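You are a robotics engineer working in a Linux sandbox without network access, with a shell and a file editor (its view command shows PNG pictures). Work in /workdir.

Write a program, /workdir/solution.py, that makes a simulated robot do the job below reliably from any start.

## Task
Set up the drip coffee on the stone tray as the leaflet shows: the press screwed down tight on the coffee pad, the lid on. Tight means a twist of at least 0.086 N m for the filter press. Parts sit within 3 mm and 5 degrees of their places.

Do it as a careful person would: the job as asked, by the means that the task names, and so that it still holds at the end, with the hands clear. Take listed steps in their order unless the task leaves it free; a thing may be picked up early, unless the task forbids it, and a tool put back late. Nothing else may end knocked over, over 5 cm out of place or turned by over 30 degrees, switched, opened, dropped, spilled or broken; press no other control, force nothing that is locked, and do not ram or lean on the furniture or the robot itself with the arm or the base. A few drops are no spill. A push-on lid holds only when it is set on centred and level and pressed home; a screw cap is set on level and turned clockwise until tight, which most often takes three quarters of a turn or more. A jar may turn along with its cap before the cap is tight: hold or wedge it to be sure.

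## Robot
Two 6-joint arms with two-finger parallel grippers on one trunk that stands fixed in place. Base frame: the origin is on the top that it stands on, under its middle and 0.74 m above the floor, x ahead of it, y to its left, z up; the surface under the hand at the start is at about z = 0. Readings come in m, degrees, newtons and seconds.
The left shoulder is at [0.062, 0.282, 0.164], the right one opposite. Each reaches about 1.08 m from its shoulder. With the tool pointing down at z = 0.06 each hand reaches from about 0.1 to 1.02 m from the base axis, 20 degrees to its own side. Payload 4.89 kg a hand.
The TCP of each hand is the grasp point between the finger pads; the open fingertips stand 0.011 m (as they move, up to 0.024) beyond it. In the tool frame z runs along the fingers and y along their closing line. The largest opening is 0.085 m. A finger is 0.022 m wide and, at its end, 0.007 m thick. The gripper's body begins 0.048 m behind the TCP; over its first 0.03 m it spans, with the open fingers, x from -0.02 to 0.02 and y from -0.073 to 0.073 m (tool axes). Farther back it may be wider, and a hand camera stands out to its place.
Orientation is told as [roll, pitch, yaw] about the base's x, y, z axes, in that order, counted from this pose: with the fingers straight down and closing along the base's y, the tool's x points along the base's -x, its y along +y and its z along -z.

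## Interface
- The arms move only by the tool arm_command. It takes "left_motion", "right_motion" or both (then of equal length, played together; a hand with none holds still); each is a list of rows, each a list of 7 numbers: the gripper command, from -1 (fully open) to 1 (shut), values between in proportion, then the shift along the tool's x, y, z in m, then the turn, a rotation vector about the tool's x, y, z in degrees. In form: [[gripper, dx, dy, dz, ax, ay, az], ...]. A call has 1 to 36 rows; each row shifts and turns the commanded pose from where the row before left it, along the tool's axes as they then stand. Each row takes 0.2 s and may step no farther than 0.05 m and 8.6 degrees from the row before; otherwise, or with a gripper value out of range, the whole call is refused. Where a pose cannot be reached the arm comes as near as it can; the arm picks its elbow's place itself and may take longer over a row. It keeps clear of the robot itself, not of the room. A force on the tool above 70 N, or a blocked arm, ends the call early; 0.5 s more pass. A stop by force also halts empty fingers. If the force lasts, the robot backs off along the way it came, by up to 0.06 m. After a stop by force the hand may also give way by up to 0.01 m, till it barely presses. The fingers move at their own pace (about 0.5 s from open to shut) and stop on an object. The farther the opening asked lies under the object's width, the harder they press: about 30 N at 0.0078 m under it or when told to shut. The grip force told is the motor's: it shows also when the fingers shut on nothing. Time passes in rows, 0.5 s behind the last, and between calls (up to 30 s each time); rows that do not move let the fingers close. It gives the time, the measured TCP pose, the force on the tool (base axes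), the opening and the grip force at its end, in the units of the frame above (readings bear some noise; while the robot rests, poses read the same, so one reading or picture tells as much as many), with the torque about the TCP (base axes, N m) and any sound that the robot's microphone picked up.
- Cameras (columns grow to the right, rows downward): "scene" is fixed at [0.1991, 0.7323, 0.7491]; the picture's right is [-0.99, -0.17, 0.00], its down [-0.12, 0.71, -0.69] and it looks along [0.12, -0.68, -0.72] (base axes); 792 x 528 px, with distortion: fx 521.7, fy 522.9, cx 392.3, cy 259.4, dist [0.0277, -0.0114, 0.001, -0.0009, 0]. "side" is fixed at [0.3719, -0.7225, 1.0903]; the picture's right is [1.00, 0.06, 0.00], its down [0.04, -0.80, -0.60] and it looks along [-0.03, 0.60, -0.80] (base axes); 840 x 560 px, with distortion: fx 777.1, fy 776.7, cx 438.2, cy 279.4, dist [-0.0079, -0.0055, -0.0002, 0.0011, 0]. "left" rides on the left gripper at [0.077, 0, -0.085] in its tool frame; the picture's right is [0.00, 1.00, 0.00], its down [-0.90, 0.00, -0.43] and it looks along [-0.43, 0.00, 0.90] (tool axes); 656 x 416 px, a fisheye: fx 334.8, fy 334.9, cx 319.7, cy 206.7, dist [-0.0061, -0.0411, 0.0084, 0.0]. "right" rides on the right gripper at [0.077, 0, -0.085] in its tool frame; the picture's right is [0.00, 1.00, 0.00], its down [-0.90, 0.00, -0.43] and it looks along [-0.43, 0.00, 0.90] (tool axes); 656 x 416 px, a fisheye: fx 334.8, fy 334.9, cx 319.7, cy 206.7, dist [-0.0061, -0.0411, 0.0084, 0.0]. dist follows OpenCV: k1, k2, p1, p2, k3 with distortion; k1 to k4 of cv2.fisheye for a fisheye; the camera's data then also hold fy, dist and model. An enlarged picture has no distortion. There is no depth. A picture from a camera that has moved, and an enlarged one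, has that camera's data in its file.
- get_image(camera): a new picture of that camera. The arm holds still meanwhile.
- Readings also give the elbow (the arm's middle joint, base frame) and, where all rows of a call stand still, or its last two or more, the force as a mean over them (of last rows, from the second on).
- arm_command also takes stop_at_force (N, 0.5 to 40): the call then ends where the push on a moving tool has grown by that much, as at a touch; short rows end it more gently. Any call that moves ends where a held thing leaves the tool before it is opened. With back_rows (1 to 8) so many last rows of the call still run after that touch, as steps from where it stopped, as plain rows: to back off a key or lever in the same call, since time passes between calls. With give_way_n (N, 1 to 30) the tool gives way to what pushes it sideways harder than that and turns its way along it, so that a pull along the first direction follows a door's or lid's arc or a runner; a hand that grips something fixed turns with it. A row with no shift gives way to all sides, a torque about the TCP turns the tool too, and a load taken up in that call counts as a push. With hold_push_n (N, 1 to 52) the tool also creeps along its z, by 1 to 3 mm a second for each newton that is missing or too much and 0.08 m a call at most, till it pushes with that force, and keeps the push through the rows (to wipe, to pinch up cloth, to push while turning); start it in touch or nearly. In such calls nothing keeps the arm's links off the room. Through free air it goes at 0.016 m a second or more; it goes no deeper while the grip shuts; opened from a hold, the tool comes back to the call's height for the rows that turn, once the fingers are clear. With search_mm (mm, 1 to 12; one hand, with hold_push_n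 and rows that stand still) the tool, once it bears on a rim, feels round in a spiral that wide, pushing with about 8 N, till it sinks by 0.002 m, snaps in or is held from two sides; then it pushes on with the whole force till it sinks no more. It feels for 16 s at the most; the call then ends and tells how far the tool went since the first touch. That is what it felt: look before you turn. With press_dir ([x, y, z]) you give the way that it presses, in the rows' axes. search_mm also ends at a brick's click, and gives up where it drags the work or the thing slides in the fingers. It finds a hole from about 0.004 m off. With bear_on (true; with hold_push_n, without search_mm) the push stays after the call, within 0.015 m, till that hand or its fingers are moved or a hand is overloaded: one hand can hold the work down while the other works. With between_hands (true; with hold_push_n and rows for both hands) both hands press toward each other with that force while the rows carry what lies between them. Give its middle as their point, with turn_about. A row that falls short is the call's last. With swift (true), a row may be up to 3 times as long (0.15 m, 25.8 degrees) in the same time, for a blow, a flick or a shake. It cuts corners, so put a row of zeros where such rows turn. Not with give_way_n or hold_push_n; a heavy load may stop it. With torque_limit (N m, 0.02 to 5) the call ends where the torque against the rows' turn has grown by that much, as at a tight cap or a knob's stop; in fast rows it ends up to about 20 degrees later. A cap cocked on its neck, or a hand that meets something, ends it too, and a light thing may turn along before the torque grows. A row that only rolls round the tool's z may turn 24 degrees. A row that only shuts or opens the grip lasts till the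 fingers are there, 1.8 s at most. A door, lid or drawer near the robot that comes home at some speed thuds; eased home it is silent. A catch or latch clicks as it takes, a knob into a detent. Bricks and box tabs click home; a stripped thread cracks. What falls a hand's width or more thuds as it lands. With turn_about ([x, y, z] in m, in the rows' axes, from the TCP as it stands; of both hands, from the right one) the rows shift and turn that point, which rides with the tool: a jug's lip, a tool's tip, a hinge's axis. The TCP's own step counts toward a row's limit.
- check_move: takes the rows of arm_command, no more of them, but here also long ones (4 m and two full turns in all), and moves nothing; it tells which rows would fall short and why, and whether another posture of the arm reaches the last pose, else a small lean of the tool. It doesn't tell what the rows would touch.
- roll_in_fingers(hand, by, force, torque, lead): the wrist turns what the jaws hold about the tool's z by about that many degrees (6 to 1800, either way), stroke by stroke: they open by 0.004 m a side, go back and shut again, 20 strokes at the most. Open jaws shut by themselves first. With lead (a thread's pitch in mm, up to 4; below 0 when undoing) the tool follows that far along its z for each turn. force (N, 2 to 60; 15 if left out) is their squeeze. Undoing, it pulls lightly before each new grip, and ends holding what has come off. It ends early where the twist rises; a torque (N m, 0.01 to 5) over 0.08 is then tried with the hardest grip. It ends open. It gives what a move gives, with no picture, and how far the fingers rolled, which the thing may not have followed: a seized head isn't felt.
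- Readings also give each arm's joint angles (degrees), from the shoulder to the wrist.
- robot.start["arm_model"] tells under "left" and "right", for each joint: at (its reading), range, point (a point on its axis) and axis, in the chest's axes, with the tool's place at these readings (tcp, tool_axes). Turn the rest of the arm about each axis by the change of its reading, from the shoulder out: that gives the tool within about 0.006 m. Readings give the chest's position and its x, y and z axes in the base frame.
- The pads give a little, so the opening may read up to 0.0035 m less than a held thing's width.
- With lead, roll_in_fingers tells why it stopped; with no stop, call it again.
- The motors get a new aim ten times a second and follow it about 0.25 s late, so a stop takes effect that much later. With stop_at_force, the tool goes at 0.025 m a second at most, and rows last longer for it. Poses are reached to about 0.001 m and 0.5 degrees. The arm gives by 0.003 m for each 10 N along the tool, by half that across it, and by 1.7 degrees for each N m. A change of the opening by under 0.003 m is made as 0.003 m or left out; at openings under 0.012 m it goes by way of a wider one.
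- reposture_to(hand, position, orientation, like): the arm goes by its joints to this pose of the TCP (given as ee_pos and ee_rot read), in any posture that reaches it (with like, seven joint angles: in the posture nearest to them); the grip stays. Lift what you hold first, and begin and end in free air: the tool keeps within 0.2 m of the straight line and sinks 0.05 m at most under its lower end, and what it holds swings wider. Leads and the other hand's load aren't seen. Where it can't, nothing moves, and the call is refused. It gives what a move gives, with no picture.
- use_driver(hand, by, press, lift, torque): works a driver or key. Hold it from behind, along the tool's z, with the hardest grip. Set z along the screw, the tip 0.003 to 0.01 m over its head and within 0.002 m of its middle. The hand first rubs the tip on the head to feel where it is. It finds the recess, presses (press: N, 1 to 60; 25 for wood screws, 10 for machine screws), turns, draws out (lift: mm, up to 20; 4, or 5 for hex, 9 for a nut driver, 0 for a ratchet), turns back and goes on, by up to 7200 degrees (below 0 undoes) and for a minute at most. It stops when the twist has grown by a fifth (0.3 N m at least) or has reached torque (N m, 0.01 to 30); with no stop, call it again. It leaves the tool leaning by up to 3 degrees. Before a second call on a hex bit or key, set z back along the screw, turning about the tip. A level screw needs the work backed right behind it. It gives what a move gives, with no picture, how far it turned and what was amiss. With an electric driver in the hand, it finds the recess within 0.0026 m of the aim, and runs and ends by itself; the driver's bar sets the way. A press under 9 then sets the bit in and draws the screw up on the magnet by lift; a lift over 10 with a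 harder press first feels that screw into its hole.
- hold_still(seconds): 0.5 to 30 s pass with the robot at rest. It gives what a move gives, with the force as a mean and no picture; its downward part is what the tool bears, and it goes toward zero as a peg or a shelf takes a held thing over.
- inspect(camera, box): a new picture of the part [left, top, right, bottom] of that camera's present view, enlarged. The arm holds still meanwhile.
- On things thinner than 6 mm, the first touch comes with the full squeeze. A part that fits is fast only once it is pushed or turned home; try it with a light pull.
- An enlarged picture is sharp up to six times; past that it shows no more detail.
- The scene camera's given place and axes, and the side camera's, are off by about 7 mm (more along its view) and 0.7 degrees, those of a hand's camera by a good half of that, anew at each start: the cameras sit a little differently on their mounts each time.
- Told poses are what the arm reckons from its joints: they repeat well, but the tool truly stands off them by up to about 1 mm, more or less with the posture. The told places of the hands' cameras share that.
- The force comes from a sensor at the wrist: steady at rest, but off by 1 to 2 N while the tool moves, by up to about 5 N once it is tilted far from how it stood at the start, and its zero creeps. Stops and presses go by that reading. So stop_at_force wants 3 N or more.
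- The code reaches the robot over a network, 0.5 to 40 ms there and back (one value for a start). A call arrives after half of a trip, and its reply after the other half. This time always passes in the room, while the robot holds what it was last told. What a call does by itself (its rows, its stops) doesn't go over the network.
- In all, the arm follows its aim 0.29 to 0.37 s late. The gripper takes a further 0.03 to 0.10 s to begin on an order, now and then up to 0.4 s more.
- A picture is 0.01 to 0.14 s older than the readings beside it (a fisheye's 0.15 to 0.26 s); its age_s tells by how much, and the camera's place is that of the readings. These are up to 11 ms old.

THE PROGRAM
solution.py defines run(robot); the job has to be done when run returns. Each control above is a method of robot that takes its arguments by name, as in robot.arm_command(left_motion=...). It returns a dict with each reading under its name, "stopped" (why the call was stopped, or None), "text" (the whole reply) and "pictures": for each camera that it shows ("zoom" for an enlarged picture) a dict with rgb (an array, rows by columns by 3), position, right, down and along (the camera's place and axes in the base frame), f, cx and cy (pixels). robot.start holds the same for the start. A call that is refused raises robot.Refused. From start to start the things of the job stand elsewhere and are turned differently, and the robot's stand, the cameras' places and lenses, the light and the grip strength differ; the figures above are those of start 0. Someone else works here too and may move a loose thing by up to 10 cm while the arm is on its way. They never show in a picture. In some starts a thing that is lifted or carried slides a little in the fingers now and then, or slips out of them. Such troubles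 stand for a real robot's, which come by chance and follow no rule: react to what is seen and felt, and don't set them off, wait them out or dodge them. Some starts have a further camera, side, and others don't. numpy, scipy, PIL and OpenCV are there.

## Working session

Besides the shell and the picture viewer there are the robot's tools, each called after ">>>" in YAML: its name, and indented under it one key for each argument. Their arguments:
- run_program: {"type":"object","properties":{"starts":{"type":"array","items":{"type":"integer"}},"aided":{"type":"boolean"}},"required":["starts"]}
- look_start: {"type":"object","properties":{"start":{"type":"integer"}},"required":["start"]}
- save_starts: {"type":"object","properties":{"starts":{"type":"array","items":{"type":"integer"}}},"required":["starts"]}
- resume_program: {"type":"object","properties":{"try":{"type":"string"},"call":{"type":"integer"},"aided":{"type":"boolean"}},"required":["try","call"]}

Start 0 reads:
time_s: 0.0
left_ee_pos: [0.5891, 0.294, 0.2632]
left_ee_rot: [0.0, 0.0, 0.0]
left_wrist_force: [0.0, 0.0, 0.0]
left_torque: [0.0, 0.0, 0.0]
left_gripper_width: 0.0853
left_grip_force: 0.1
left_joint angles: [-0.9, 5.9, 0.0, 96.1, 102.0, 90.0, -0.9]
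left_elbow: [0.1041, 0.414, 0.5869]
right_ee_pos: [0.5723, -0.2067, 0.2752]
right_ee_rot: [0.1, 0.1, 0.0]
right_wrist_force: [0.0, 0.0, 0.0]
right_torque: [0.0, 0.0, 0.0]
right_gripper_width: 0.0853
right_grip_force: 0.0
right_joint angles: [8.6, 7.1, 0.0, 92.9, 100.0, 89.9, 8.6]
right_elbow: [0.111, -0.405, 0.5857]
chest position: [-0.0001, -0.0001, 0.1641]
chest axes: [[1.0, -0.0002, 0.0], [0.0002, 1.0, 0.0], [0.0, 0.0, 1.0]]
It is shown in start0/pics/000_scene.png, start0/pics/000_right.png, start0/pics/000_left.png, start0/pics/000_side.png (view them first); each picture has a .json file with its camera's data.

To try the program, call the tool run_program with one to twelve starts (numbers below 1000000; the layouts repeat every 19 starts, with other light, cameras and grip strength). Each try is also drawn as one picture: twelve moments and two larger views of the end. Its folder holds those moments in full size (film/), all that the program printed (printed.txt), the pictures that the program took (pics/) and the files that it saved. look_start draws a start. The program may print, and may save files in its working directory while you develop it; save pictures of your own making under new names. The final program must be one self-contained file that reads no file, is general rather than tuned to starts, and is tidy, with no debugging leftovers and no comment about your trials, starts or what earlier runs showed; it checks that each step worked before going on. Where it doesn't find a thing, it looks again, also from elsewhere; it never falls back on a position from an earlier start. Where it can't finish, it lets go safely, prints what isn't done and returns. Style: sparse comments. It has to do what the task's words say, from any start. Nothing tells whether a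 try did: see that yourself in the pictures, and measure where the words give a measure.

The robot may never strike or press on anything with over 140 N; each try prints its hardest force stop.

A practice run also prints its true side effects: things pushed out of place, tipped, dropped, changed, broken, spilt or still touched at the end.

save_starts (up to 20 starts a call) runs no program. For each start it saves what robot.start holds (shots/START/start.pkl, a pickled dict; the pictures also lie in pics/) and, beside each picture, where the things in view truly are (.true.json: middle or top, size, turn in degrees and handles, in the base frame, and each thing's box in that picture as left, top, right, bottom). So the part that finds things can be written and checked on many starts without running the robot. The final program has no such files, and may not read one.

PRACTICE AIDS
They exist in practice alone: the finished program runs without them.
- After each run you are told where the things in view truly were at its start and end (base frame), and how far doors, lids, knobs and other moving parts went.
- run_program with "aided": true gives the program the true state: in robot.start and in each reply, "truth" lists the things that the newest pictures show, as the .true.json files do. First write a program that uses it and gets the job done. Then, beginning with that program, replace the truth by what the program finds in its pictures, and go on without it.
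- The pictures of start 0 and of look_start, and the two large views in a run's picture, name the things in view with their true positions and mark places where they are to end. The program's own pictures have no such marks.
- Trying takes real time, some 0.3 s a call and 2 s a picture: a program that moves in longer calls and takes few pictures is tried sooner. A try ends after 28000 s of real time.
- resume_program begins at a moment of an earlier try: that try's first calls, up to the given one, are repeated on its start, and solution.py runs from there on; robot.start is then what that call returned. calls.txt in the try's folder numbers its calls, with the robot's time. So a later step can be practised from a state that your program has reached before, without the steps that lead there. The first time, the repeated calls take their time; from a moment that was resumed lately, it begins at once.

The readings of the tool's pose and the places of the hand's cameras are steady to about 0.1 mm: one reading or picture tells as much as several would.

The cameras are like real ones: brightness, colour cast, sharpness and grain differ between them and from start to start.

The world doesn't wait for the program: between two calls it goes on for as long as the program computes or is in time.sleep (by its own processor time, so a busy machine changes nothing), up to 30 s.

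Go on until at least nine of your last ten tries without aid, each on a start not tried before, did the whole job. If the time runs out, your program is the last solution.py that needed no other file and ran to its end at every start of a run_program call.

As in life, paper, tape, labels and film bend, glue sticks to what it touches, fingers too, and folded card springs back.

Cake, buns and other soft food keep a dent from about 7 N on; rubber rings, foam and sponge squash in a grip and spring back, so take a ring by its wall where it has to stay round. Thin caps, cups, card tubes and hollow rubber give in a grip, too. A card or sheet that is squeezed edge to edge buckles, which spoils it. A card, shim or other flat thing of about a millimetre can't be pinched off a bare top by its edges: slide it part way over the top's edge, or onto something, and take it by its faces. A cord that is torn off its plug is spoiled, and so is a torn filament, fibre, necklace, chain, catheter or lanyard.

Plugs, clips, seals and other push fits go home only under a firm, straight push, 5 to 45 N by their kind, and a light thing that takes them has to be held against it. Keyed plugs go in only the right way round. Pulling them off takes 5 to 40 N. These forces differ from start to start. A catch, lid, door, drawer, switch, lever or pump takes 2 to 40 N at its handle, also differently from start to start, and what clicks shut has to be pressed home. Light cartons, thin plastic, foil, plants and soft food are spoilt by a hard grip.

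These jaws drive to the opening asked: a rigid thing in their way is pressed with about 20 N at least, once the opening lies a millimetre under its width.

```bash
cd /workdir; ls -laR . | head -50; cat start0/pics/*.json; nproc; free -g; python3 -c "import cv2, scipy, numpy, sys; print(cv2.__version__, scipy.__version__, numpy.__version__, sys.version)"; pip list 2>/dev/null
```

```text
.:
total 16
drwxr-xr-x  4 agent agent 4096 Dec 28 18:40 .
drwxr-xr-x 22 root  root  4096 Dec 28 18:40 ..
drwxr-xr-x  2 agent agent 4096 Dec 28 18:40 pics
drwxr-xr-x  3 agent agent 4096 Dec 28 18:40 start0

./pics:
total 8
drwxr-xr-x 2 agent agent 4096 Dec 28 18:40 .
drwxr-xr-x 4 agent agent 4096 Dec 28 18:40 ..

./start0:
total 12
drwxr-xr-x 3 agent agent 4096 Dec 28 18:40 .
drwxr-xr-x 4 agent agent 4096 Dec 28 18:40 ..
drwxr-xr-x 2 agent agent 4096 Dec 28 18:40 pics

./start0/pics:
total 2012
drwxr-xr-x 2 agent agent   4096 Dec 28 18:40 .
drwxr-xr-x 3 agent agent   4096 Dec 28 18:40 ..
-rw-r--r-- 1 agent agent    271 Jan  1  1970 000_left.json
-rw-r--r-- 1 agent agent 402474 Jan  1  1970 000_left.png
-rw-r--r-- 1 agent agent    270 Jan  1  1970 000_right.json
-rw-r--r-- 1 agent agent 395614 Jan  1  1970 000_right.png
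-rw-r--r-- 1 agent agent    276 Jan  1  1970 000_scene.json
-rw-r--r-- 1 agent agent 549448 Jan  1  1970 000_scene.png
-rw-r--r-- 1 agent agent    278 Jan  1  1970 000_side.json
-rw-r--r-- 1 agent agent 675975 Jan  1  1970 000_side.png
{"position": [0.5122, 0.2942, 0.3478], "right": [0.0013, 1.0, -0.0011], "down": [0.9021, -0.0007, 0.4314], "along": [0.4314, -0.0017, -0.9021], "f": 334.8, "cx": 319.7, "cy": 206.7, "fy": 334.9, "dist": [-0.0061, -0.0411, 0.0084, 0.0], "model": "fisheye", "age_s": 0.254}{"position": [0.4953, -0.2064, 0.3594], "right": [0.0009, 1.0, 0.0009], "down": [0.9028, -0.0013, 0.4301], "along": [0.4301, 0.0005, -0.9028], "f": 334.8, "cx": 319.7, "cy": 206.7, "fy": 334.9, "dist": [-0.0061, -0.0411, 0.0084, 0.0], "model": "fisheye", "age_s": 0.224}{"position": [0.1991, 0.7323, 0.7491], "right": [-0.9858, -0.168, 0.0], "down": [-0.1216, 0.7134, -0.6901], "along": [0.1159, -0.6803, -0.7237], "f": 521.7, "cx": 392.3, "cy": 259.4, "fy": 522.9, "dist": [0.0277, -0.0114, 0.001, -0.0009, 0], "model": "radial", "age_s": 0.125}{"position": [0.3719, -0.7225, 1.0903], "right": [0.9985, 0.0556, 0.0], "down": [0.0446, -0.8005, -0.5977], "along": [-0.0332, 0.5967, -0.8017], "f": 777.1, "cx": 438.2, "cy": 279.4, "fy": 776.7, "dist": [-0.0079, -0.0055, -0.0002, 0.0011, 0], "model": "radial", "age_s": 0.109}2
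               total        used        free      shared  buff/cache   available
Mem:               3           0           3           0           0           3
Swap:              0           0           0
4.12.0 1.16.1 2.3.5 3.13.15 (main, Aug  5 2026, 12:25:43) [GCC 15.3.0]
```

View /workdir/start0/pics/000_scene.png

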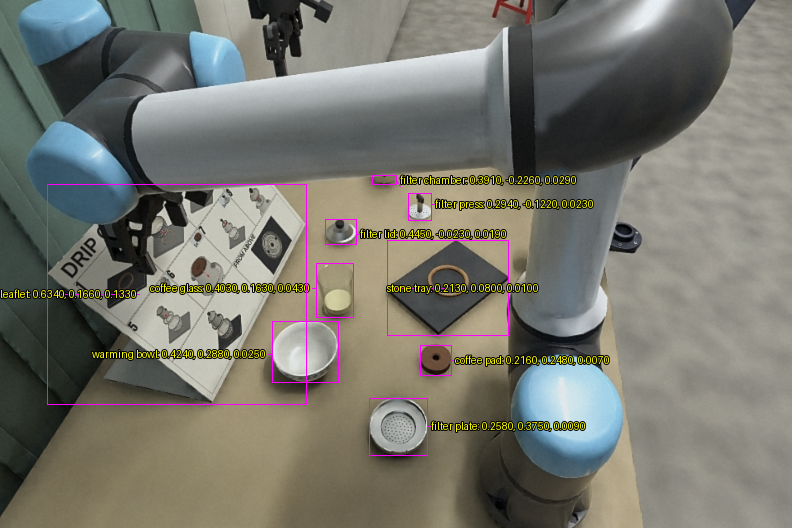

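View /workdir/start0/pics/000_right.png

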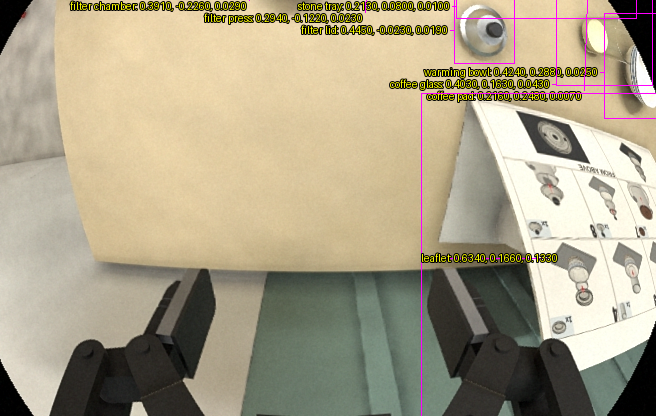

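View /workdir/start0/pics/000_left.png

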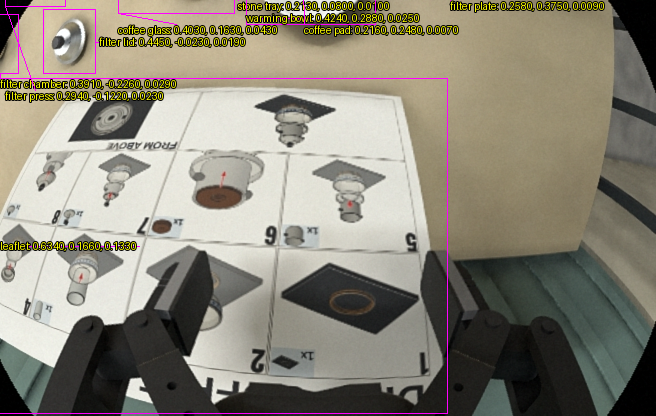

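View /workdir/start0/pics/000_side.png

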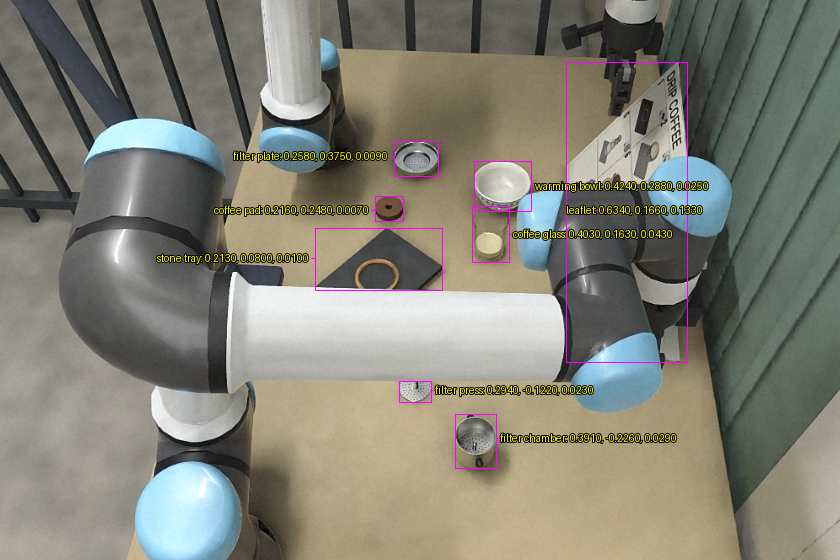

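>>> save_starts:
  starts: [0,1,2,3,4,5,6,7,8,9,10,11,12,13,14,15,16,17,18]

```text
shots/0: start.pkl, pics/000_scene.true.json, pics/000_right.true.json, pics/000_left.true.json, pics/000_side.true.json
shots/1: start.pkl, pics/000_scene.true.json, pics/000_right.true.json, pics/000_left.true.json, pics/000_side.true.json
shots/2: start.pkl, pics/000_scene.true.json, pics/000_right.true.json, pics/000_left.true.json, pics/000_side.true.json
shots/3: start.pkl, pics/000_scene.true.json, pics/000_right.true.json, pics/000_left.true.json, pics/000_side.true.json
shots/4: start.pkl, pics/000_scene.true.json, pics/000_right.true.json, pics/000_left.true.json, pics/000_side.true.json
shots/5: start.pkl, pics/000_scene.true.json, pics/000_right.true.json, pics/000_left.true.json, pics/000_side.true.json
shots/6: start.pkl, pics/000_scene.true.json, pics/000_right.true.json, pics/000_left.true.json, pics/000_side.true.json
shots/7: start.pkl, pics/000_scene.true.json, pics/000_right.true.json, pics/000_left.true.json, pics/000_side.true.json
shots/8: start.pkl, pics/000_scene.true.json, pics/000_right.true.json, pics/000_left.true.json, pics/000_side.true.json
shots/9: start.pkl, pics/000_scene.true.json, pics/000_right.true.json, pics/000_left.true.json, pics/000_side.true.json
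shots/10: start.pkl, pics/000_scene.true.json, pics/000_right.true.json, pics/000_left.true.json, pics/000_side.true.json
shots/11: start.pkl, pics/000_scene.true.json, pics/000_right.true.json, pics/000_left.true.json, pics/000_side.true.json
shots/12: start.pkl, pics/000_scene.true.json, pics/000_right.true.json, pics/000_left.true.json, pics/000_side.true.json
shots/13: start.pkl, pics/000_scene.true.json, pics/000_right.true.json, pics/000_left.true.json, pics/000_side.true.json
shots/14: start.pkl, pics/000_scene.true.json, pics/000_right.true.json, pics/000_left.true.json, pics/000_side.true.json
shots/15: start.pkl, pics/000_scene.true.json, pics/000_right.true.json, pics/000_left.true.json, pics/000_side.true.json
shots/16: start.pkl, pics/000_scene.true.json, pics/000_right.true.json, pics/000_left.true.json, pics/000_side.true.json
shots/17: start.pkl, pics/000_scene.true.json, pics/000_right.true.json, pics/000_left.true.json, pics/000_side.true.json
shots/18: start.pkl, pics/000_scene.true.json, pics/000_right.true.json, pics/000_left.true.json, pics/000_side.true.json
```

```bash
cd /workdir; ls shots/0 shots/0/pics shots/1/pics; cat shots/0/pics/000_scene.true.json; echo; python3 -c "
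import pickle
d=pickle.load(open('shots/0/start.pkl','rb'))
for k,v in d.items():
    if k=='pictures':
        for c,p in v.items(): print(c,{a:(b if a!='rgb' else b.shape) for a,b in p.items()})
    else: print(k,':',v)
"
```

```text
shots/0:
pics
start.pkl

shots/0/pics:
000_left.json
000_left.png
000_left.true.json
000_right.json
000_right.png
000_right.true.json
000_scene.json
000_scene.png
000_scene.true.json
000_side.json
000_side.png
000_side.true.json

shots/1/pics:
000_left.json
000_left.png
000_left.true.json
000_right.json
000_right.png
000_right.true.json
000_scene.json
000_scene.png
000_scene.true.json
000_side.json
000_side.png
000_side.true.json
{"time_s": 0.0, "things": [{"name": "stone tray", "centre": [0.213, 0.08, 0.01], "size": [0.19, 0.136, 0.02], "yaw": 52.0, "tilt": 0, "foot_top_z": [0.0, 0.02], "box": [387, 240, 508, 335]}, {"name": "warming bowl", "centre": [0.424, 0.288, 0.025], "size": [0.104, 0.101, 0.05], "yaw": 91.0, "tilt": 0, "foot_top_z": [0.0, 0.05], "box": [272, 321, 338, 382]}, {"name": "coffee glass", "centre": [0.403, 0.163, 0.043], "size": [0.063, 0.063, 0.085], "yaw": 165.0, "tilt": 0, "foot_top_z": [0.0, 0.085], "box": [316, 263, 353, 317]}, {"name": "filter plate", "centre": [0.258, 0.375, 0.009], "size": [0.086, 0.086, 0.018], "yaw": -59.0, "tilt": 0, "foot_top_z": [0.0, 0.018], "box": [369, 398, 427, 455]}, {"name": "filter chamber", "centre": [0.391, -0.226, 0.029], "size": [0.08, 0.06, 0.058], "yaw": 102.0, "tilt": 0, "foot_top_z": [0.0, 0.058], "box": [372, 175, 396, 184]}, {"name": "coffee pad", "centre": [0.216, 0.248, 0.007], "size": [0.051, 0.048, 0.014], "yaw": 104.0, "tilt": 0, "foot_top_z": [0.0, 0.014], "box": [420, 345, 451, 375]}, {"name": "filter lid", "centre": [0.445, -0.023, 0.019], "size": [0.062, 0.062, 0.037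], "yaw": 79.0, "tilt": 0, "foot_top_z": [0.0, 0.037], "box": [325, 219, 356, 244]}, {"name": "filter press", "centre": [0.294, -0.122, 0.023], "size": [0.052, 0.049, 0.045], "yaw": -50.0, "tilt": 0, "foot_top_z": [0.0, 0.045], "box": [408, 193, 431, 220]}, {"name": "leaflet", "centre": [0.634, 0.166, 0.133], "size": [0.42, 0.193, 0.265], "yaw": -94.0, "tilt": 0, "foot_top_z": [0.0, 0.265], "box": [47, 184, 306, 404]}]}
stopped : None
text : time_s: 0.0
left_ee_pos: [0.5891, 0.294, 0.2632]
left_ee_rot: [0.0, 0.0, 0.0]
left_wrist_force: [0.0, 0.0, 0.0]
left_torque: [0.0, 0.0, 0.0]
left_gripper_width: 0.0853
left_grip_force: 0.1
left_joint angles: [-0.9, 5.9, 0.0, 96.1, 102.0, 90.0, -0.9]
left_elbow: [0.1041, 0.414, 0.5869]
right_ee_pos: [0.5723, -0.2067, 0.2752]
right_ee_rot: [0.1, 0.1, 0.0]
right_wrist_force: [0.0, 0.0, 0.0]
right_torque: [0.0, 0.0, 0.0]
right_gripper_width: 0.0853
right_grip_force: 0.0
right_joint angles: [8.6, 7.1, 0.0, 92.9, 100.0, 89.9, 8.6]
right_elbow: [0.111, -0.405, 0.5857]
chest position: [-0.0001, -0.0001, 0.1641]
chest axes: [[1.0, -0.0002, 0.0], [0.0002, 1.0, 0.0], [0.0, 0.0, 1.0]]
time_s : 0.0
left_ee_pos : [0.5891, 0.294, 0.2632]
left_ee_rot : [0.0, 0.0, 0.0]
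left_wrist_force : [0.0, 0.0, 0.0]
left_torque : [0.0, 0.0, 0.0]
left_gripper_width : 0.0853
left_grip_force : 0.1
left_joint angles : [-0.9, 5.9, 0.0, 96.1, 102.0, 90.0, -0.9]
left_elbow : [0.1041, 0.414, 0.5869]
right_ee_pos : [0.5723, -0.2067, 0.2752]
right_ee_rot : [0.1, 0.1, 0.0]
right_wrist_force : [0.0, 0.0, 0.0]
right_torque : [0.0, 0.0, 0.0]
right_gripper_width : 0.0853
right_grip_force : 0.0
right_joint angles : [8.6, 7.1, 0.0, 92.9, 100.0, 89.9, 8.6]
right_elbow : [0.111, -0.405, 0.5857]
chest position : [-0.0001, -0.0001, 0.1641]
chest axes : [[1.0, -0.0002, 0.0], [0.0002, 1.0, 0.0], [0.0, 0.0, 1.0]]
scene {'position': array([0.1991, 0.7323, 0.7491]), 'right': array([-0.9858, -0.168 ,  0.    ]), 'down': array([-0.1216,  0.7134, -0.6901]), 'along': array([ 0.1159, -0.6803, -0.7237]), 'f': 521.7, 'cx': 392.3, 'cy': 259.4, 'fy': 522.9, 'dist': array([ 0.0277, -0.0114,  0.001 , -0.0009,  0.    ]), 'model': 'radial', 'age_s': 0.125, 'rgb': (528, 792, 3)}
right {'position': array([ 0.4953, -0.2064,  0.3594]), 'right': array([9.e-04, 1.e+00, 9.e-04]), 'down': array([ 0.9028, -0.0013,  0.4301]), 'along': array([ 4.301e-01,  5.000e-04, -9.028e-01]), 'f': 334.8, 'cx': 319.7, 'cy': 206.7, 'fy': 334.9, 'dist': array([-0.0061, -0.0411,  0.0084,  0.    ]), 'model': 'fisheye', 'age_s': 0.224, 'rgb': (416, 656, 3)}
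left {'position': array([0.5122, 0.2942, 0.3478]), 'right': array([ 0.0013,  1.    , -0.0011]), 'down': array([ 9.021e-01, -7.000e-04,  4.314e-01]), 'along': array([ 0.4314, -0.0017, -0.9021]), 'f': 334.8, 'cx': 319.7, 'cy': 206.7, 'fy': 334.9, 'dist': array([-0.0061, -0.0411,  0.0084,  0.    ]), 'model': 'fisheye', 'age_s': 0.254, 'rgb': (416, 656, 3)}
side {'position': array([ 0.3719, -0.7225,  1.0903]), 'right': array([0.9985, 0.0556, 0.    ]), 'down': array([ 0.0446, -0.8005, -0.5977]), 'along': array([-0.0332,  0.5967, -0.8017]), 'f': 777.1, 'cx': 438.2, 'cy': 279.4, 'fy': 776.7, 'dist': array([-0.0079, -0.0055, -0.0002,  0.0011,  0.    ]), 'model': 'radial', 'age_s': 0.109, 'rgb': (560, 840, 3)}
arm_model : {'left': {'at': [-0.9, 5.87, 0.0, 96.13, 102.01, 89.96, -0.89], 'range': [[-170.0, 170.0], [-95.0, 112.0], [0.0, 0.0], [2.0, 164.0], [-66.0, 273.0], [-170.0, 170.0], [-175.0, 175.0]], 'point': [[0.06, 0.42, 0.0], [0.0622, 0.282, 0.0], [0.0622, 0.282, 0.0], [0.1036, 0.4137, 0.4228], [0.487, 0.4197, 0.3413], [0.489, 0.2927, 0.3413], [0.589, 0.2942, 0.2413]], 'axis': [[0.0, 0.0, -1.0], [-0.0157, 0.9999, 0.0], [0.0, 0.0, 0.0], [-0.0157, 0.9999, 0.0], [0.0157, -0.9999, 0.0], [0.9999, 0.0157, 0.0001], [-0.0002, 0.0007, 1.0]], 'slides': [False, False, False, False, False, False, False], 'tcp': [0.589, 0.2941, 0.0993], 'tool_axes': [[-1.0, -0.0002, -0.0002], [-0.0002, 1.0, -0.0007], [0.0002, -0.0007, -1.0]]}, 'right': {'at': [8.61, 7.13, 0.0, 92.92, 100.02, 89.91, 8.58], 'range': [[-170.0, 170.0], [-95.0, 112.0], [0.0, 0.0], [2.0, 164.0], [-66.0, 273.0], [-170.0, 170.0], [-175.0, 175.0]], 'point': [[0.06, -0.42, 0.0], [0.0393, -0.2836, 0.0], [0.0393, -0.2836, 0.0], [0.1111, -0.4052, 0.4217], [0.4928, -0.3474, 0.3533], [0.4738, -0.2218, 0.3533], [0.5725, -0.2067, 0.2532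]], 'axis': [[0.0, 0.0, 1.0], [-0.1497, 0.9887, 0.0], [0.0, 0.0, 0.0], [-0.1497, 0.9887, 0.0], [0.1497, -0.9887, 0.0], [-0.9887, -0.1497, 0.0007], [-0.001, 0.0014, -1.0]], 'slides': [False, False, False, False, False, False, False], 'tcp': [0.5724, -0.2065, 0.1112], 'tool_axes': [[-1.0, -0.0006, 0.001], [-0.0006, 1.0, 0.0014], [-0.001, 0.0014, -1.0]]}}
```

```bash
cd /workdir; cat > tools_show.py <<'E'
import json,glob,pickle,numpy as np
for s in range(19):
    th={}
    for f in glob.glob(f'shots/{s}/pics/*.true.json'):
        for t in json.load(open(f))['things']: th[t['name']]=t
    d=pickle.load(open(f'shots/{s}/start.pkl','rb'))
    print('==',s,list(d['pictures']),d['left_ee_pos'],d['right_ee_pos'],d['left_ee_rot'],d['chest position'],d['pictures']['scene']['position'],d['pictures'].get('side',{}).get('position'))
    for n,t in sorted(th.items()): print('   ',n.ljust(16),t['centre'],t['size'],t['yaw'],t['foot_top_z'],{k:v for k,v in t.items() if k not in('name','centre','size','yaw','foot_top_z','box','tilt')})
E
python3 tools_show.py
```

```text
== 0 ['scene', 'right', 'left', 'side'] [0.5891, 0.294, 0.2632] [0.5723, -0.2067, 0.2752] [0.0, 0.0, 0.0] [-0.0001, -0.0001, 0.1641] [0.1991 0.7323 0.7491] [ 0.3719 -0.7225  1.0903]
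    coffee glass     [0.403, 0.163, 0.043] [0.063, 0.063, 0.085] 165.0 [0.0, 0.085] {}
    coffee pad       [0.216, 0.248, 0.007] [0.051, 0.048, 0.014] 104.0 [0.0, 0.014] {}
    filter chamber   [0.391, -0.226, 0.029] [0.08, 0.06, 0.058] 102.0 [0.0, 0.058] {}
    filter lid       [0.445, -0.023, 0.019] [0.062, 0.062, 0.037] 79.0 [0.0, 0.037] {}
    filter plate     [0.258, 0.375, 0.009] [0.086, 0.086, 0.018] -59.0 [0.0, 0.018] {}
    filter press     [0.294, -0.122, 0.023] [0.052, 0.049, 0.045] -50.0 [0.0, 0.045] {}
    leaflet          [0.634, 0.166, 0.133] [0.42, 0.193, 0.265] -94.0 [0.0, 0.265] {}
    stone tray       [0.213, 0.08, 0.01] [0.19, 0.136, 0.02] 52.0 [0.0, 0.02] {}
    warming bowl     [0.424, 0.288, 0.025] [0.104, 0.101, 0.05] 91.0 [0.0, 0.05] {}
== 1 ['scene', 'right', 'left', 'side'] [0.56, 0.0332, 0.2589] [0.5776, -0.3933, 0.3129] [0.0, 0.0, 0.0] [0.0001, -0.0, 0.1639] [0.1307 0.7608 0.7456] [ 0.0296 -0.7837  0.7375]
    coffee glass     [0.328, -0.161, 0.043] [0.063, 0.063, 0.085] -36.0 [0.0, 0.085] {}
    coffee pad       [0.172, 0.186, 0.007] [0.051, 0.048, 0.014] 52.0 [0.0, 0.014] {}
    filter chamber   [0.232, -0.304, 0.029] [0.08, 0.06, 0.058] -9.0 [0.0, 0.058] {}
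    filter lid       [0.14, 0.029, 0.019] [0.062, 0.062, 0.037] -135.0 [0.0, 0.037] {}
    filter plate     [0.056, 0.171, 0.009] [0.086, 0.086, 0.018] 104.0 [0.0, 0.018] {}
    filter press     [0.405, 0.013, 0.023] [0.052, 0.049, 0.045] 90.0 [0.0, 0.045] {}
    leaflet          [0.589, 0.066, 0.133] [0.42, 0.193, 0.265] -88.0 [0.0, 0.265] {}
    stone tray       [0.285, 0.03, 0.01] [0.19, 0.136, 0.02] -90.0 [0.0, 0.02] {}
    warming bowl     [0.332, 0.283, 0.025] [0.104, 0.101, 0.05] 47.0 [0.0, 0.05] {}
== 2 ['scene', 'right', 'left', 'side'] [0.6045, 0.4126, 0.3386] [0.5545, -0.086, 0.2609] [0.0, 0.0, 0.1] [-0.0001, -0.0, 0.1639] [0.1852 1.2014 1.4126] [ 0.1112 -0.0154  1.0541]
    coffee glass     [0.273, -0.034, 0.043] [0.063, 0.063, 0.085] -45.0 [0.0, 0.085] {}
    coffee pad       [0.453, 0.197, 0.007] [0.051, 0.048, 0.014] -114.0 [0.0, 0.014] {}
    filter chamber   [0.4, -0.206, 0.029] [0.08, 0.06, 0.058] 104.0 [0.0, 0.058] {}
    filter lid       [0.444, 0.102, 0.019] [0.062, 0.062, 0.037] 157.0 [0.0, 0.037] {}
    filter plate     [0.234, 0.415, 0.009] [0.086, 0.086, 0.018] 167.0 [0.0, 0.018] {}
    filter press     [0.367, -0.112, 0.023] [0.052, 0.049, 0.045] -172.0 [0.0, 0.045] {}
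    leaflet          [0.624, 0.13, 0.133] [0.42, 0.193, 0.265] -90.0 [0.0, 0.265] {}
    stone tray       [0.247, 0.211, 0.01] [0.19, 0.136, 0.02] 104.0 [0.0, 0.02] {}
    warming bowl     [0.423, 0.323, 0.025] [0.104, 0.101, 0.05] -97.0 [0.0, 0.05] {}
== 3 ['scene', 'right', 'left', 'side'] [0.4728, 0.0322, 0.2992] [0.5581, -0.4367, 0.3105] [-0.1, 0.0, 0.1] [-0.0001, 0.0, 0.1642] [-0.0417  0.7896  0.7735] [0.7127 1.0054 0.9777]
    coffee glass     [0.143, -0.063, 0.043] [0.063, 0.063, 0.085] -176.0 [0.0, 0.085] {}
    coffee pad       [0.481, -0.066, 0.007] [0.051, 0.048, 0.014] -73.0 [0.0, 0.014] {}
    filter chamber   [0.269, -0.229, 0.029] [0.08, 0.06, 0.058] -110.0 [0.0, 0.058] {}
    filter lid       [0.466, -0.147, 0.019] [0.062, 0.062, 0.037] 83.0 [0.0, 0.037] {}
    filter plate     [0.441, 0.407, 0.009] [0.086, 0.086, 0.018] -102.0 [0.0, 0.018] {}
    filter press     [0.193, 0.058, 0.023] [0.052, 0.049, 0.045] 46.0 [0.0, 0.045] {}
    leaflet          [0.635, 0.014, 0.133] [0.42, 0.193, 0.265] -92.0 [0.0, 0.265] {}
    stone tray       [0.335, 0.016, 0.01] [0.19, 0.136, 0.02] -78.0 [0.0, 0.02] {}
    warming bowl     [0.354, 0.246, 0.025] [0.104, 0.101, 0.05] -109.0 [0.0, 0.05] {}
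== 4 ['scene', 'right', 'left', 'side'] [0.4737, -0.0377, 0.2529] [0.3684, -0.5339, 0.335] [0.0, -0.1, 0.1] [0.0001, 0.0, 0.164] [0.5734 0.9314 0.9472] [0.0734 0.0764 1.1095]
    coffee glass     [0.25, -0.195, 0.043] [0.063, 0.063, 0.085] -110.0 [0.0, 0.085] {}
    coffee pad       [0.379, -0.142, 0.007] [0.051, 0.048, 0.014] -75.0 [0.0, 0.014] {}
    filter chamber   [0.475, -0.357, 0.029] [0.08, 0.06, 0.058] -6.0 [0.0, 0.058] {}
    filter lid       [0.174, -0.312, 0.019] [0.062, 0.062, 0.037] 131.0 [0.0, 0.037] {}
    filter plate     [0.289, 0.357, 0.009] [0.086, 0.086, 0.018] -92.0 [0.0, 0.018] {}
    filter press     [0.068, -0.121, 0.023] [0.052, 0.049, 0.045] 147.0 [0.0, 0.045] {}
    leaflet          [0.635, -0.019, 0.133] [0.42, 0.193, 0.265] -85.0 [0.0, 0.265] {}
    stone tray       [0.216, 0.091, 0.01] [0.19, 0.136, 0.02] 96.0 [0.0, 0.02] {}
    warming bowl     [0.442, 0.229, 0.025] [0.104, 0.101, 0.05] -80.0 [0.0, 0.05] {}
== 5 ['scene', 'right', 'left', 'side'] [0.5112, 0.2312, 0.2641] [0.5045, -0.2441, 0.3375] [0.0, 0.0, 0.0] [-0.0, -0.0001, 0.1639] [0.1957 0.7959 0.7332] [-0.0362 -0.1476  1.0598]
    coffee glass     [0.104, -0.001, 0.043] [0.063, 0.063, 0.085] 94.0 [0.0, 0.085] {}
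    coffee pad       [0.369, -0.025, 0.007] [0.051, 0.048, 0.014] 39.0 [0.0, 0.014] {}
    filter chamber   [0.066, -0.138, 0.029] [0.08, 0.06, 0.058] -20.0 [0.0, 0.058] {}
    filter lid       [0.223, -0.19, 0.019] [0.062, 0.062, 0.037] 72.0 [0.0, 0.037] {}
    filter plate     [0.264, 0.086, 0.009] [0.086, 0.086, 0.018] 154.0 [0.0, 0.018] {}
    filter press     [0.192, -0.031, 0.023] [0.052, 0.049, 0.045] -75.0 [0.0, 0.045] {}
    leaflet          [0.542, 0.111, 0.133] [0.42, 0.193, 0.265] -93.0 [0.0, 0.265] {}
    stone tray       [0.079, 0.156, 0.01] [0.19, 0.136, 0.02] -8.0 [0.0, 0.02] {}
    warming bowl     [0.262, 0.298, 0.025] [0.104, 0.101, 0.05] -100.0 [0.0, 0.05] {}
== 6 ['scene', 'right', 'left', 'side'] [0.4816, 0.3763, 0.2916] [0.584, -0.1064, 0.2552] [0.0, 0.0, 0.0] [0.0, -0.0, 0.1641] [-0.0437  0.7594  0.7128] [-0.3054 -0.6578  0.9209]
    coffee glass     [0.448, -0.025, 0.043] [0.063, 0.063, 0.085] -70.0 [0.0, 0.085] {}
    coffee pad       [0.221, 0.389, 0.007] [0.051, 0.048, 0.014] 177.0 [0.0, 0.014] {}
    filter chamber   [0.315, -0.239, 0.029] [0.08, 0.06, 0.058] -94.0 [0.0, 0.058] {}
    filter lid       [0.335, 0.084, 0.019] [0.062, 0.062, 0.037] -167.0 [0.0, 0.037] {}
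    filter plate     [0.425, 0.487, 0.009] [0.086, 0.086, 0.018] -61.0 [0.0, 0.018] {}
    filter press     [0.232, 0.127, 0.023] [0.052, 0.049, 0.045] -5.0 [0.0, 0.045] {}
    leaflet          [0.649, 0.105, 0.133] [0.42, 0.193, 0.265] -89.0 [0.0, 0.265] {}
    stone tray       [0.391, 0.293, 0.01] [0.19, 0.136, 0.02] -152.0 [0.0, 0.02] {}
    warming bowl     [0.116, 0.201, 0.025] [0.104, 0.101, 0.05] 47.0 [0.0, 0.05] {}
== 7 ['scene', 'right', 'left', 'side'] [0.6529, 0.3898, 0.2822] [0.519, -0.2126, 0.3255] [0.0, 0.0, -0.1] [0.0, -0.0002, 0.164] [0.2353 0.9098 0.7765] [-0.3043  1.3334  1.2579]
    coffee glass     [0.214, -0.099, 0.043] [0.063, 0.063, 0.085] 104.0 [0.0, 0.085] {}
    coffee pad       [0.289, 0.43, 0.007] [0.051, 0.048, 0.014] 177.0 [0.0, 0.014] {}
    filter chamber   [0.343, -0.145, 0.029] [0.08, 0.06, 0.058] -143.0 [0.0, 0.058] {}
    filter lid       [0.526, -0.076, 0.019] [0.062, 0.062, 0.037] 50.0 [0.0, 0.037] {}
    filter plate     [0.246, 0.554, 0.009] [0.086, 0.086, 0.018] -138.0 [0.0, 0.018] {}
    filter press     [0.254, 0.081, 0.023] [0.052, 0.049, 0.045] 155.0 [0.0, 0.045] {}
    leaflet          [0.627, 0.271, 0.133] [0.42, 0.193, 0.265] -91.0 [0.0, 0.265] {}
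    stone tray       [0.263, 0.246, 0.01] [0.19, 0.136, 0.02] 164.0 [0.0, 0.02] {}
    warming bowl     [0.446, 0.411, 0.025] [0.104, 0.101, 0.05] 180.0 [0.0, 0.05] {}
== 8 ['scene', 'right', 'left', 'side'] [0.5466, 0.1284, 0.2572] [0.488, -0.2761, 0.3377] [0.0, 0.0, 0.0] [0.0002, 0.0, 0.1638] [ 0.109  -0.4229  0.9223] [0.4388 0.8096 0.8066]
    coffee glass     [0.38, -0.129, 0.043] [0.063, 0.063, 0.085] -12.0 [0.0, 0.085] {}
    coffee pad       [0.137, 0.252, 0.007] [0.051, 0.048, 0.014] 41.0 [0.0, 0.014] {}
    filter chamber   [0.491, -0.197, 0.029] [0.08, 0.06, 0.058] 96.0 [0.0, 0.058] {}
    filter lid       [0.218, -0.127, 0.019] [0.062, 0.062, 0.037] -178.0 [0.0, 0.037] {}
    filter plate     [0.207, 0.497, 0.009] [0.086, 0.086, 0.018] -95.0 [0.0, 0.018] {}
    filter press     [0.207, 0.094, 0.023] [0.052, 0.049, 0.045] 100.0 [0.0, 0.045] {}
    leaflet          [0.636, 0.121, 0.133] [0.42, 0.193, 0.265] -87.0 [0.0, 0.265] {}
    stone tray       [0.35, 0.087, 0.01] [0.19, 0.136, 0.02] -92.0 [0.0, 0.02] {}
    warming bowl     [0.434, 0.3, 0.025] [0.104, 0.101, 0.05] 163.0 [0.0, 0.05] {}
== 9 ['scene', 'right', 'left', 'side'] [0.5072, 0.2399, 0.3077] [0.5084, -0.2384, 0.2895] [0.0, 0.0, 0.0] [0.0001, -0.0001, 0.1642] [0.3094 0.9199 0.6754] [-0.0768 -0.0909  1.0674]
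    coffee glass     [0.242, -0.176, 0.043] [0.063, 0.063, 0.085] 53.0 [0.0, 0.085] {}
    coffee pad       [0.154, 0.272, 0.007] [0.051, 0.048, 0.014] -71.0 [0.0, 0.014] {}
    filter chamber   [0.095, -0.046, 0.029] [0.08, 0.06, 0.058] 83.0 [0.0, 0.058] {}
    filter lid       [0.226, -0.033, 0.019] [0.062, 0.062, 0.037] 89.0 [0.0, 0.037] {}
    filter plate     [0.261, 0.436, 0.009] [0.086, 0.086, 0.018] -167.0 [0.0, 0.018] {}
    filter press     [0.087, -0.181, 0.023] [0.052, 0.049, 0.045] -163.0 [0.0, 0.045] {}
    leaflet          [0.536, 0.178, 0.133] [0.42, 0.193, 0.265] -88.0 [0.0, 0.265] {}
    stone tray       [0.27, 0.117, 0.01] [0.19, 0.136, 0.02] 163.0 [0.0, 0.02] {}
    warming bowl     [0.305, 0.306, 0.025] [0.104, 0.101, 0.05] 168.0 [0.0, 0.05] {}
== 10 ['scene', 'right', 'left', 'side'] [0.5845, 0.5309, 0.2666] [0.475, -0.0011, 0.3352] [0.0, -0.1, -0.1] [0.0001, 0.0, 0.164] [0.1631 0.9713 0.6349] [ 0.3925 -0.5609  0.6348]
    coffee glass     [0.429, 0.183, 0.043] [0.063, 0.063, 0.085] 52.0 [0.0, 0.085] {}
    coffee pad       [0.186, 0.364, 0.007] [0.051, 0.048, 0.014] -59.0 [0.0, 0.014] {}
    filter chamber   [0.309, -0.096, 0.029] [0.08, 0.06, 0.058] -33.0 [0.0, 0.058] {}
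    filter lid       [0.221, 0.009, 0.019] [0.062, 0.062, 0.037] 91.0 [0.0, 0.037] {}
    filter plate     [0.357, 0.496, 0.009] [0.086, 0.086, 0.018] -65.0 [0.0, 0.018] {}
    filter press     [0.454, 0.072, 0.023] [0.052, 0.049, 0.045] -179.0 [0.0, 0.045] {}
    leaflet          [0.641, 0.235, 0.133] [0.42, 0.193, 0.265] -91.0 [0.0, 0.265] {}
    stone tray       [0.253, 0.189, 0.01] [0.19, 0.136, 0.02] -166.0 [0.0, 0.02] {}
    warming bowl     [0.366, 0.357, 0.025] [0.104, 0.101, 0.05] -178.0 [0.0, 0.05] {}
== 11 ['scene', 'right', 'left', 'side'] [0.5952, 0.2601, 0.2783] [0.6328, -0.2711, 0.3251] [0.0, 0.0, 0.0] [0.0001, 0.0002, 0.164] [ 0.3656 -0.4452  0.9842] [-0.8091  0.9523  1.3265]
    coffee glass     [0.334, -0.151, 0.043] [0.063, 0.063, 0.085] -169.0 [0.0, 0.085] {}
    coffee pad       [0.181, 0.153, 0.007] [0.051, 0.048, 0.014] -126.0 [0.0, 0.014] {}
    filter chamber   [0.281, -0.011, 0.029] [0.08, 0.06, 0.058] -79.0 [0.0, 0.058] {}
    filter lid       [0.164, -0.153, 0.019] [0.062, 0.062, 0.037] 58.0 [0.0, 0.037] {}
    filter plate     [0.348, 0.529, 0.009] [0.086, 0.086, 0.018] -169.0 [0.0, 0.018] {}
    filter press     [0.115, 0.065, 0.023] [0.052, 0.049, 0.045] 137.0 [0.0, 0.045] {}
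    leaflet          [0.612, 0.198, 0.133] [0.42, 0.193, 0.265] -83.0 [0.0, 0.265] {}
    stone tray       [0.352, 0.162, 0.01] [0.19, 0.136, 0.02] 89.0 [0.0, 0.02] {}
    warming bowl     [0.347, 0.373, 0.025] [0.104, 0.101, 0.05] 138.0 [0.0, 0.05] {}
== 12 ['scene', 'right', 'left', 'side'] [0.6328, 0.3399, 0.3149] [0.5445, -0.1369, 0.2599] [0.0, 0.0, 0.0] [0.0, -0.0001, 0.164] [ 0.3869 -0.9491  1.463 ] [ 0.08   -0.0337  1.0464]
    coffee glass     [0.36, -0.056, 0.043] [0.063, 0.063, 0.085] -122.0 [0.0, 0.085] {}
    coffee pad       [0.378, 0.425, 0.007] [0.051, 0.048, 0.014] 44.0 [0.0, 0.014] {}
    filter chamber   [0.418, -0.27, 0.029] [0.08, 0.06, 0.058] -4.0 [0.0, 0.058] {}
    filter lid       [0.19, 0.102, 0.019] [0.062, 0.062, 0.037] 122.0 [0.0, 0.037] {}
    filter plate     [0.159, 0.247, 0.009] [0.086, 0.086, 0.018] -112.0 [0.0, 0.018] {}
    filter press     [0.154, -0.171, 0.023] [0.052, 0.049, 0.045] 128.0 [0.0, 0.045] {}
    leaflet          [0.589, -0.009, 0.133] [0.42, 0.193, 0.265] -86.0 [0.0, 0.265] {}
    stone tray       [0.364, 0.164, 0.01] [0.19, 0.136, 0.02] -88.0 [0.0, 0.02] {}
    warming bowl     [0.537, 0.36, 0.025] [0.104, 0.101, 0.05] 167.0 [0.0, 0.05] {}
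== 13 ['scene', 'right', 'left', 'side'] [0.5183, 0.215, 0.2549] [0.5411, -0.1492, 0.3302] [0.0, 0.0, 0.0] [0.0001, -0.0002, 0.164] [ 0.0393 -0.3121  0.8442] [-0.1465 -0.6434  1.4983]
    coffee glass     [0.488, 0.018, 0.043] [0.063, 0.063, 0.085] 122.0 [0.0, 0.085] {}
    coffee pad       [0.113, 0.242, 0.007] [0.051, 0.048, 0.014] 52.0 [0.0, 0.014] {}
    filter chamber   [0.411, -0.156, 0.029] [0.08, 0.06, 0.058] 85.0 [0.0, 0.058] {}
    filter lid       [0.38, -0.035, 0.019] [0.062, 0.062, 0.037] 137.0 [0.0, 0.037] {}
    filter plate     [0.29, 0.351, 0.009] [0.086, 0.086, 0.018] -21.0 [0.0, 0.018] {}
    filter press     [0.195, 0.155, 0.023] [0.052, 0.049, 0.045] -34.0 [0.0, 0.045] {}
    leaflet          [0.652, 0.107, 0.133] [0.42, 0.193, 0.265] -90.0 [0.0, 0.265] {}
    stone tray       [0.359, 0.167, 0.01] [0.19, 0.136, 0.02] 3.0 [0.0, 0.02] {}
    warming bowl     [0.468, 0.486, 0.025] [0.104, 0.101, 0.05] -62.0 [0.0, 0.05] {}
== 14 ['scene', 'right', 'left', 'side'] [0.5225, 0.2054, 0.2446] [0.5579, -0.2552, 0.2694] [0.0, 0.0, 0.1] [-0.0, 0.0, 0.1641] [0.4233 0.8183 0.6906] [-0.4728  1.3265  1.0962]
    coffee glass     [0.331, -0.099, 0.043] [0.063, 0.063, 0.085] -150.0 [0.0, 0.085] {}
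    coffee pad       [0.198, 0.359, 0.007] [0.051, 0.048, 0.014] -39.0 [0.0, 0.014] {}
    filter chamber   [0.295, -0.255, 0.029] [0.08, 0.06, 0.058] -61.0 [0.0, 0.058] {}
    filter lid       [0.057, -0.097, 0.019] [0.062, 0.062, 0.037] -163.0 [0.0, 0.037] {}
    filter plate     [0.193, 0.004, 0.009] [0.086, 0.086, 0.018] -87.0 [0.0, 0.018] {}
    filter press     [0.428, -0.087, 0.023] [0.052, 0.049, 0.045] 151.0 [0.0, 0.045] {}
    leaflet          [0.609, 0.124, 0.133] [0.42, 0.193, 0.265] -90.0 [0.0, 0.265] {}
    stone tray       [0.381, 0.138, 0.01] [0.19, 0.136, 0.02] -124.0 [0.0, 0.02] {}
    warming bowl     [0.394, 0.359, 0.025] [0.104, 0.101, 0.05] -59.0 [0.0, 0.05] {}
== 15 ['scene', 'right', 'left', 'side'] [0.5603, 0.0317, 0.3208] [0.477, -0.3905, 0.3137] [0.0, 0.0, -0.1] [-0.0001, -0.0001, 0.1641] [0.055  0.7096 0.6115] [ 0.4917 -1.0919  0.7813]
    coffee glass     [0.324, -0.198, 0.043] [0.063, 0.063, 0.085] 42.0 [0.0, 0.085] {}
    coffee pad       [0.267, 0.133, 0.007] [0.051, 0.048, 0.014] -1.0 [0.0, 0.014] {}
    filter chamber   [0.163, -0.134, 0.029] [0.08, 0.06, 0.058] 99.0 [0.0, 0.058] {}
    filter lid       [0.485, -0.242, 0.019] [0.062, 0.062, 0.037] -96.0 [0.0, 0.037] {}
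    filter plate     [0.138, 0.248, 0.009] [0.086, 0.086, 0.018] -25.0 [0.0, 0.018] {}
    filter press     [0.139, 0.008, 0.023] [0.052, 0.049, 0.045] 164.0 [0.0, 0.045] {}
    leaflet          [0.634, 0.04, 0.133] [0.42, 0.193, 0.265] -87.0 [0.0, 0.265] {}
    stone tray       [0.365, 0.006, 0.01] [0.19, 0.136, 0.02] -173.0 [0.0, 0.02] {}
    warming bowl     [0.356, 0.24, 0.025] [0.104, 0.101, 0.05] -82.0 [0.0, 0.05] {}
== 16 ['scene', 'right', 'left', 'side'] [0.6214, -0.0056, 0.252] [0.4501, -0.5647, 0.2992] [0.0, -0.1, 0.0] [0.0, -0.0001, 0.164] [-0.2598  0.4327  1.2161] [ 0.6212 -0.5646  0.9189]
    coffee glass     [0.114, -0.119, 0.043] [0.063, 0.063, 0.085] -60.0 [0.0, 0.085] {}
    coffee pad       [0.422, -0.268, 0.007] [0.051, 0.048, 0.014] 116.0 [0.0, 0.014] {}
    filter chamber   [0.208, -0.325, 0.029] [0.08, 0.06, 0.058] 73.0 [0.0, 0.058] {}
    filter lid       [0.419, -0.398, 0.019] [0.062, 0.062, 0.037] 176.0 [0.0, 0.037] {}
    filter plate     [0.164, 0.038, 0.009] [0.086, 0.086, 0.018] 104.0 [0.0, 0.018] {}
    filter press     [0.298, -0.382, 0.023] [0.052, 0.049, 0.045] 66.0 [0.0, 0.045] {}
    leaflet          [0.619, -0.17, 0.133] [0.42, 0.193, 0.265] -92.0 [0.0, 0.265] {}
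    stone tray       [0.355, -0.123, 0.01] [0.19, 0.136, 0.02] -11.0 [0.0, 0.02] {}
    warming bowl     [0.138, 0.233, 0.025] [0.104, 0.101, 0.05] 10.0 [0.0, 0.05] {}
== 17 ['scene', 'right', 'left', 'side'] [0.5877, 0.4255, 0.3222] [0.5501, -0.1092, 0.2408] [0.0, 0.0, 0.0] [0.0001, -0.0001, 0.1639] [0.1067 0.9015 0.7257] [ 0.4    -0.5534  0.6076]
    coffee glass     [0.153, 0.183, 0.043] [0.063, 0.063, 0.085] -157.0 [0.0, 0.085] {}
    coffee pad       [0.173, 0.345, 0.007] [0.051, 0.048, 0.014] -156.0 [0.0, 0.014] {}
    filter chamber   [0.356, -0.132, 0.029] [0.08, 0.06, 0.058] 146.0 [0.0, 0.058] {}
    filter lid       [0.246, -0.11, 0.019] [0.062, 0.062, 0.037] -90.0 [0.0, 0.037] {}
    filter plate     [0.246, 0.542, 0.009] [0.086, 0.086, 0.018] 46.0 [0.0, 0.018] {}
    filter press     [0.472, 0.153, 0.023] [0.052, 0.049, 0.045] -28.0 [0.0, 0.045] {}
    leaflet          [0.637, 0.185, 0.133] [0.42, 0.193, 0.265] -94.0 [0.0, 0.265] {}
    stone tray       [0.328, 0.123, 0.01] [0.19, 0.136, 0.02] -89.0 [0.0, 0.02] {}
    warming bowl     [0.332, 0.363, 0.025] [0.104, 0.101, 0.05] 87.0 [0.0, 0.05] {}
== 18 ['scene', 'right', 'left', 'side'] [0.5312, 0.3114, 0.3239] [0.5469, -0.1242, 0.2986] [0.0, 0.0, 0.1] [0.0002, -0.0001, 0.1641] [-0.2263 -0.3086  0.7934] [0.4484 0.8307 0.7927]
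    coffee glass     [0.401, -0.097, 0.043] [0.063, 0.063, 0.085] -17.0 [0.0, 0.085] {}
    coffee pad       [0.462, 0.21, 0.007] [0.051, 0.048, 0.014] 162.0 [0.0, 0.014] {}
    filter chamber   [0.15, 0.084, 0.029] [0.08, 0.06, 0.058] -32.0 [0.0, 0.058] {}
    filter lid       [0.29, -0.128, 0.019] [0.062, 0.062, 0.037] -115.0 [0.0, 0.037] {}
    filter plate     [0.372, 0.502, 0.009] [0.086, 0.086, 0.018] 72.0 [0.0, 0.018] {}
    filter press     [0.3, -0.028, 0.023] [0.052, 0.049, 0.045] 35.0 [0.0, 0.045] {}
    leaflet          [0.639, 0.223, 0.133] [0.42, 0.193, 0.265] -93.0 [0.0, 0.265] {}
    stone tray       [0.341, 0.186, 0.01] [0.19, 0.136, 0.02] -90.0 [0.0, 0.02] {}
    warming bowl     [0.176, 0.251, 0.025] [0.104, 0.101, 0.05] 146.0 [0.0, 0.05] {}
```

```bash
cd /workdir; mkdir -p v; python3 -c "
import cv2,numpy as np
for cam in ['scene','side']:
  for k,grp in enumerate([range(0,6),range(6,12),range(12,19)]):
    ims=[]
    for s in grp:
        im=cv2.imread(f'shots/{s}/pics/000_{cam}.png')
        im=cv2.resize(im,(792,528)); cv2.putText(im,str(s),(10,30),0,1,(0,0,255),2); ims.append(im)
    while len(ims)%2: ims.append(ims[0]*0)
    cv2.imwrite(f'v/{cam}{k}.png',np.vstack([np.hstack(ims[i:i+2]) for i in range(0,len(ims),2)]))
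"
```

```text
(no output)
```

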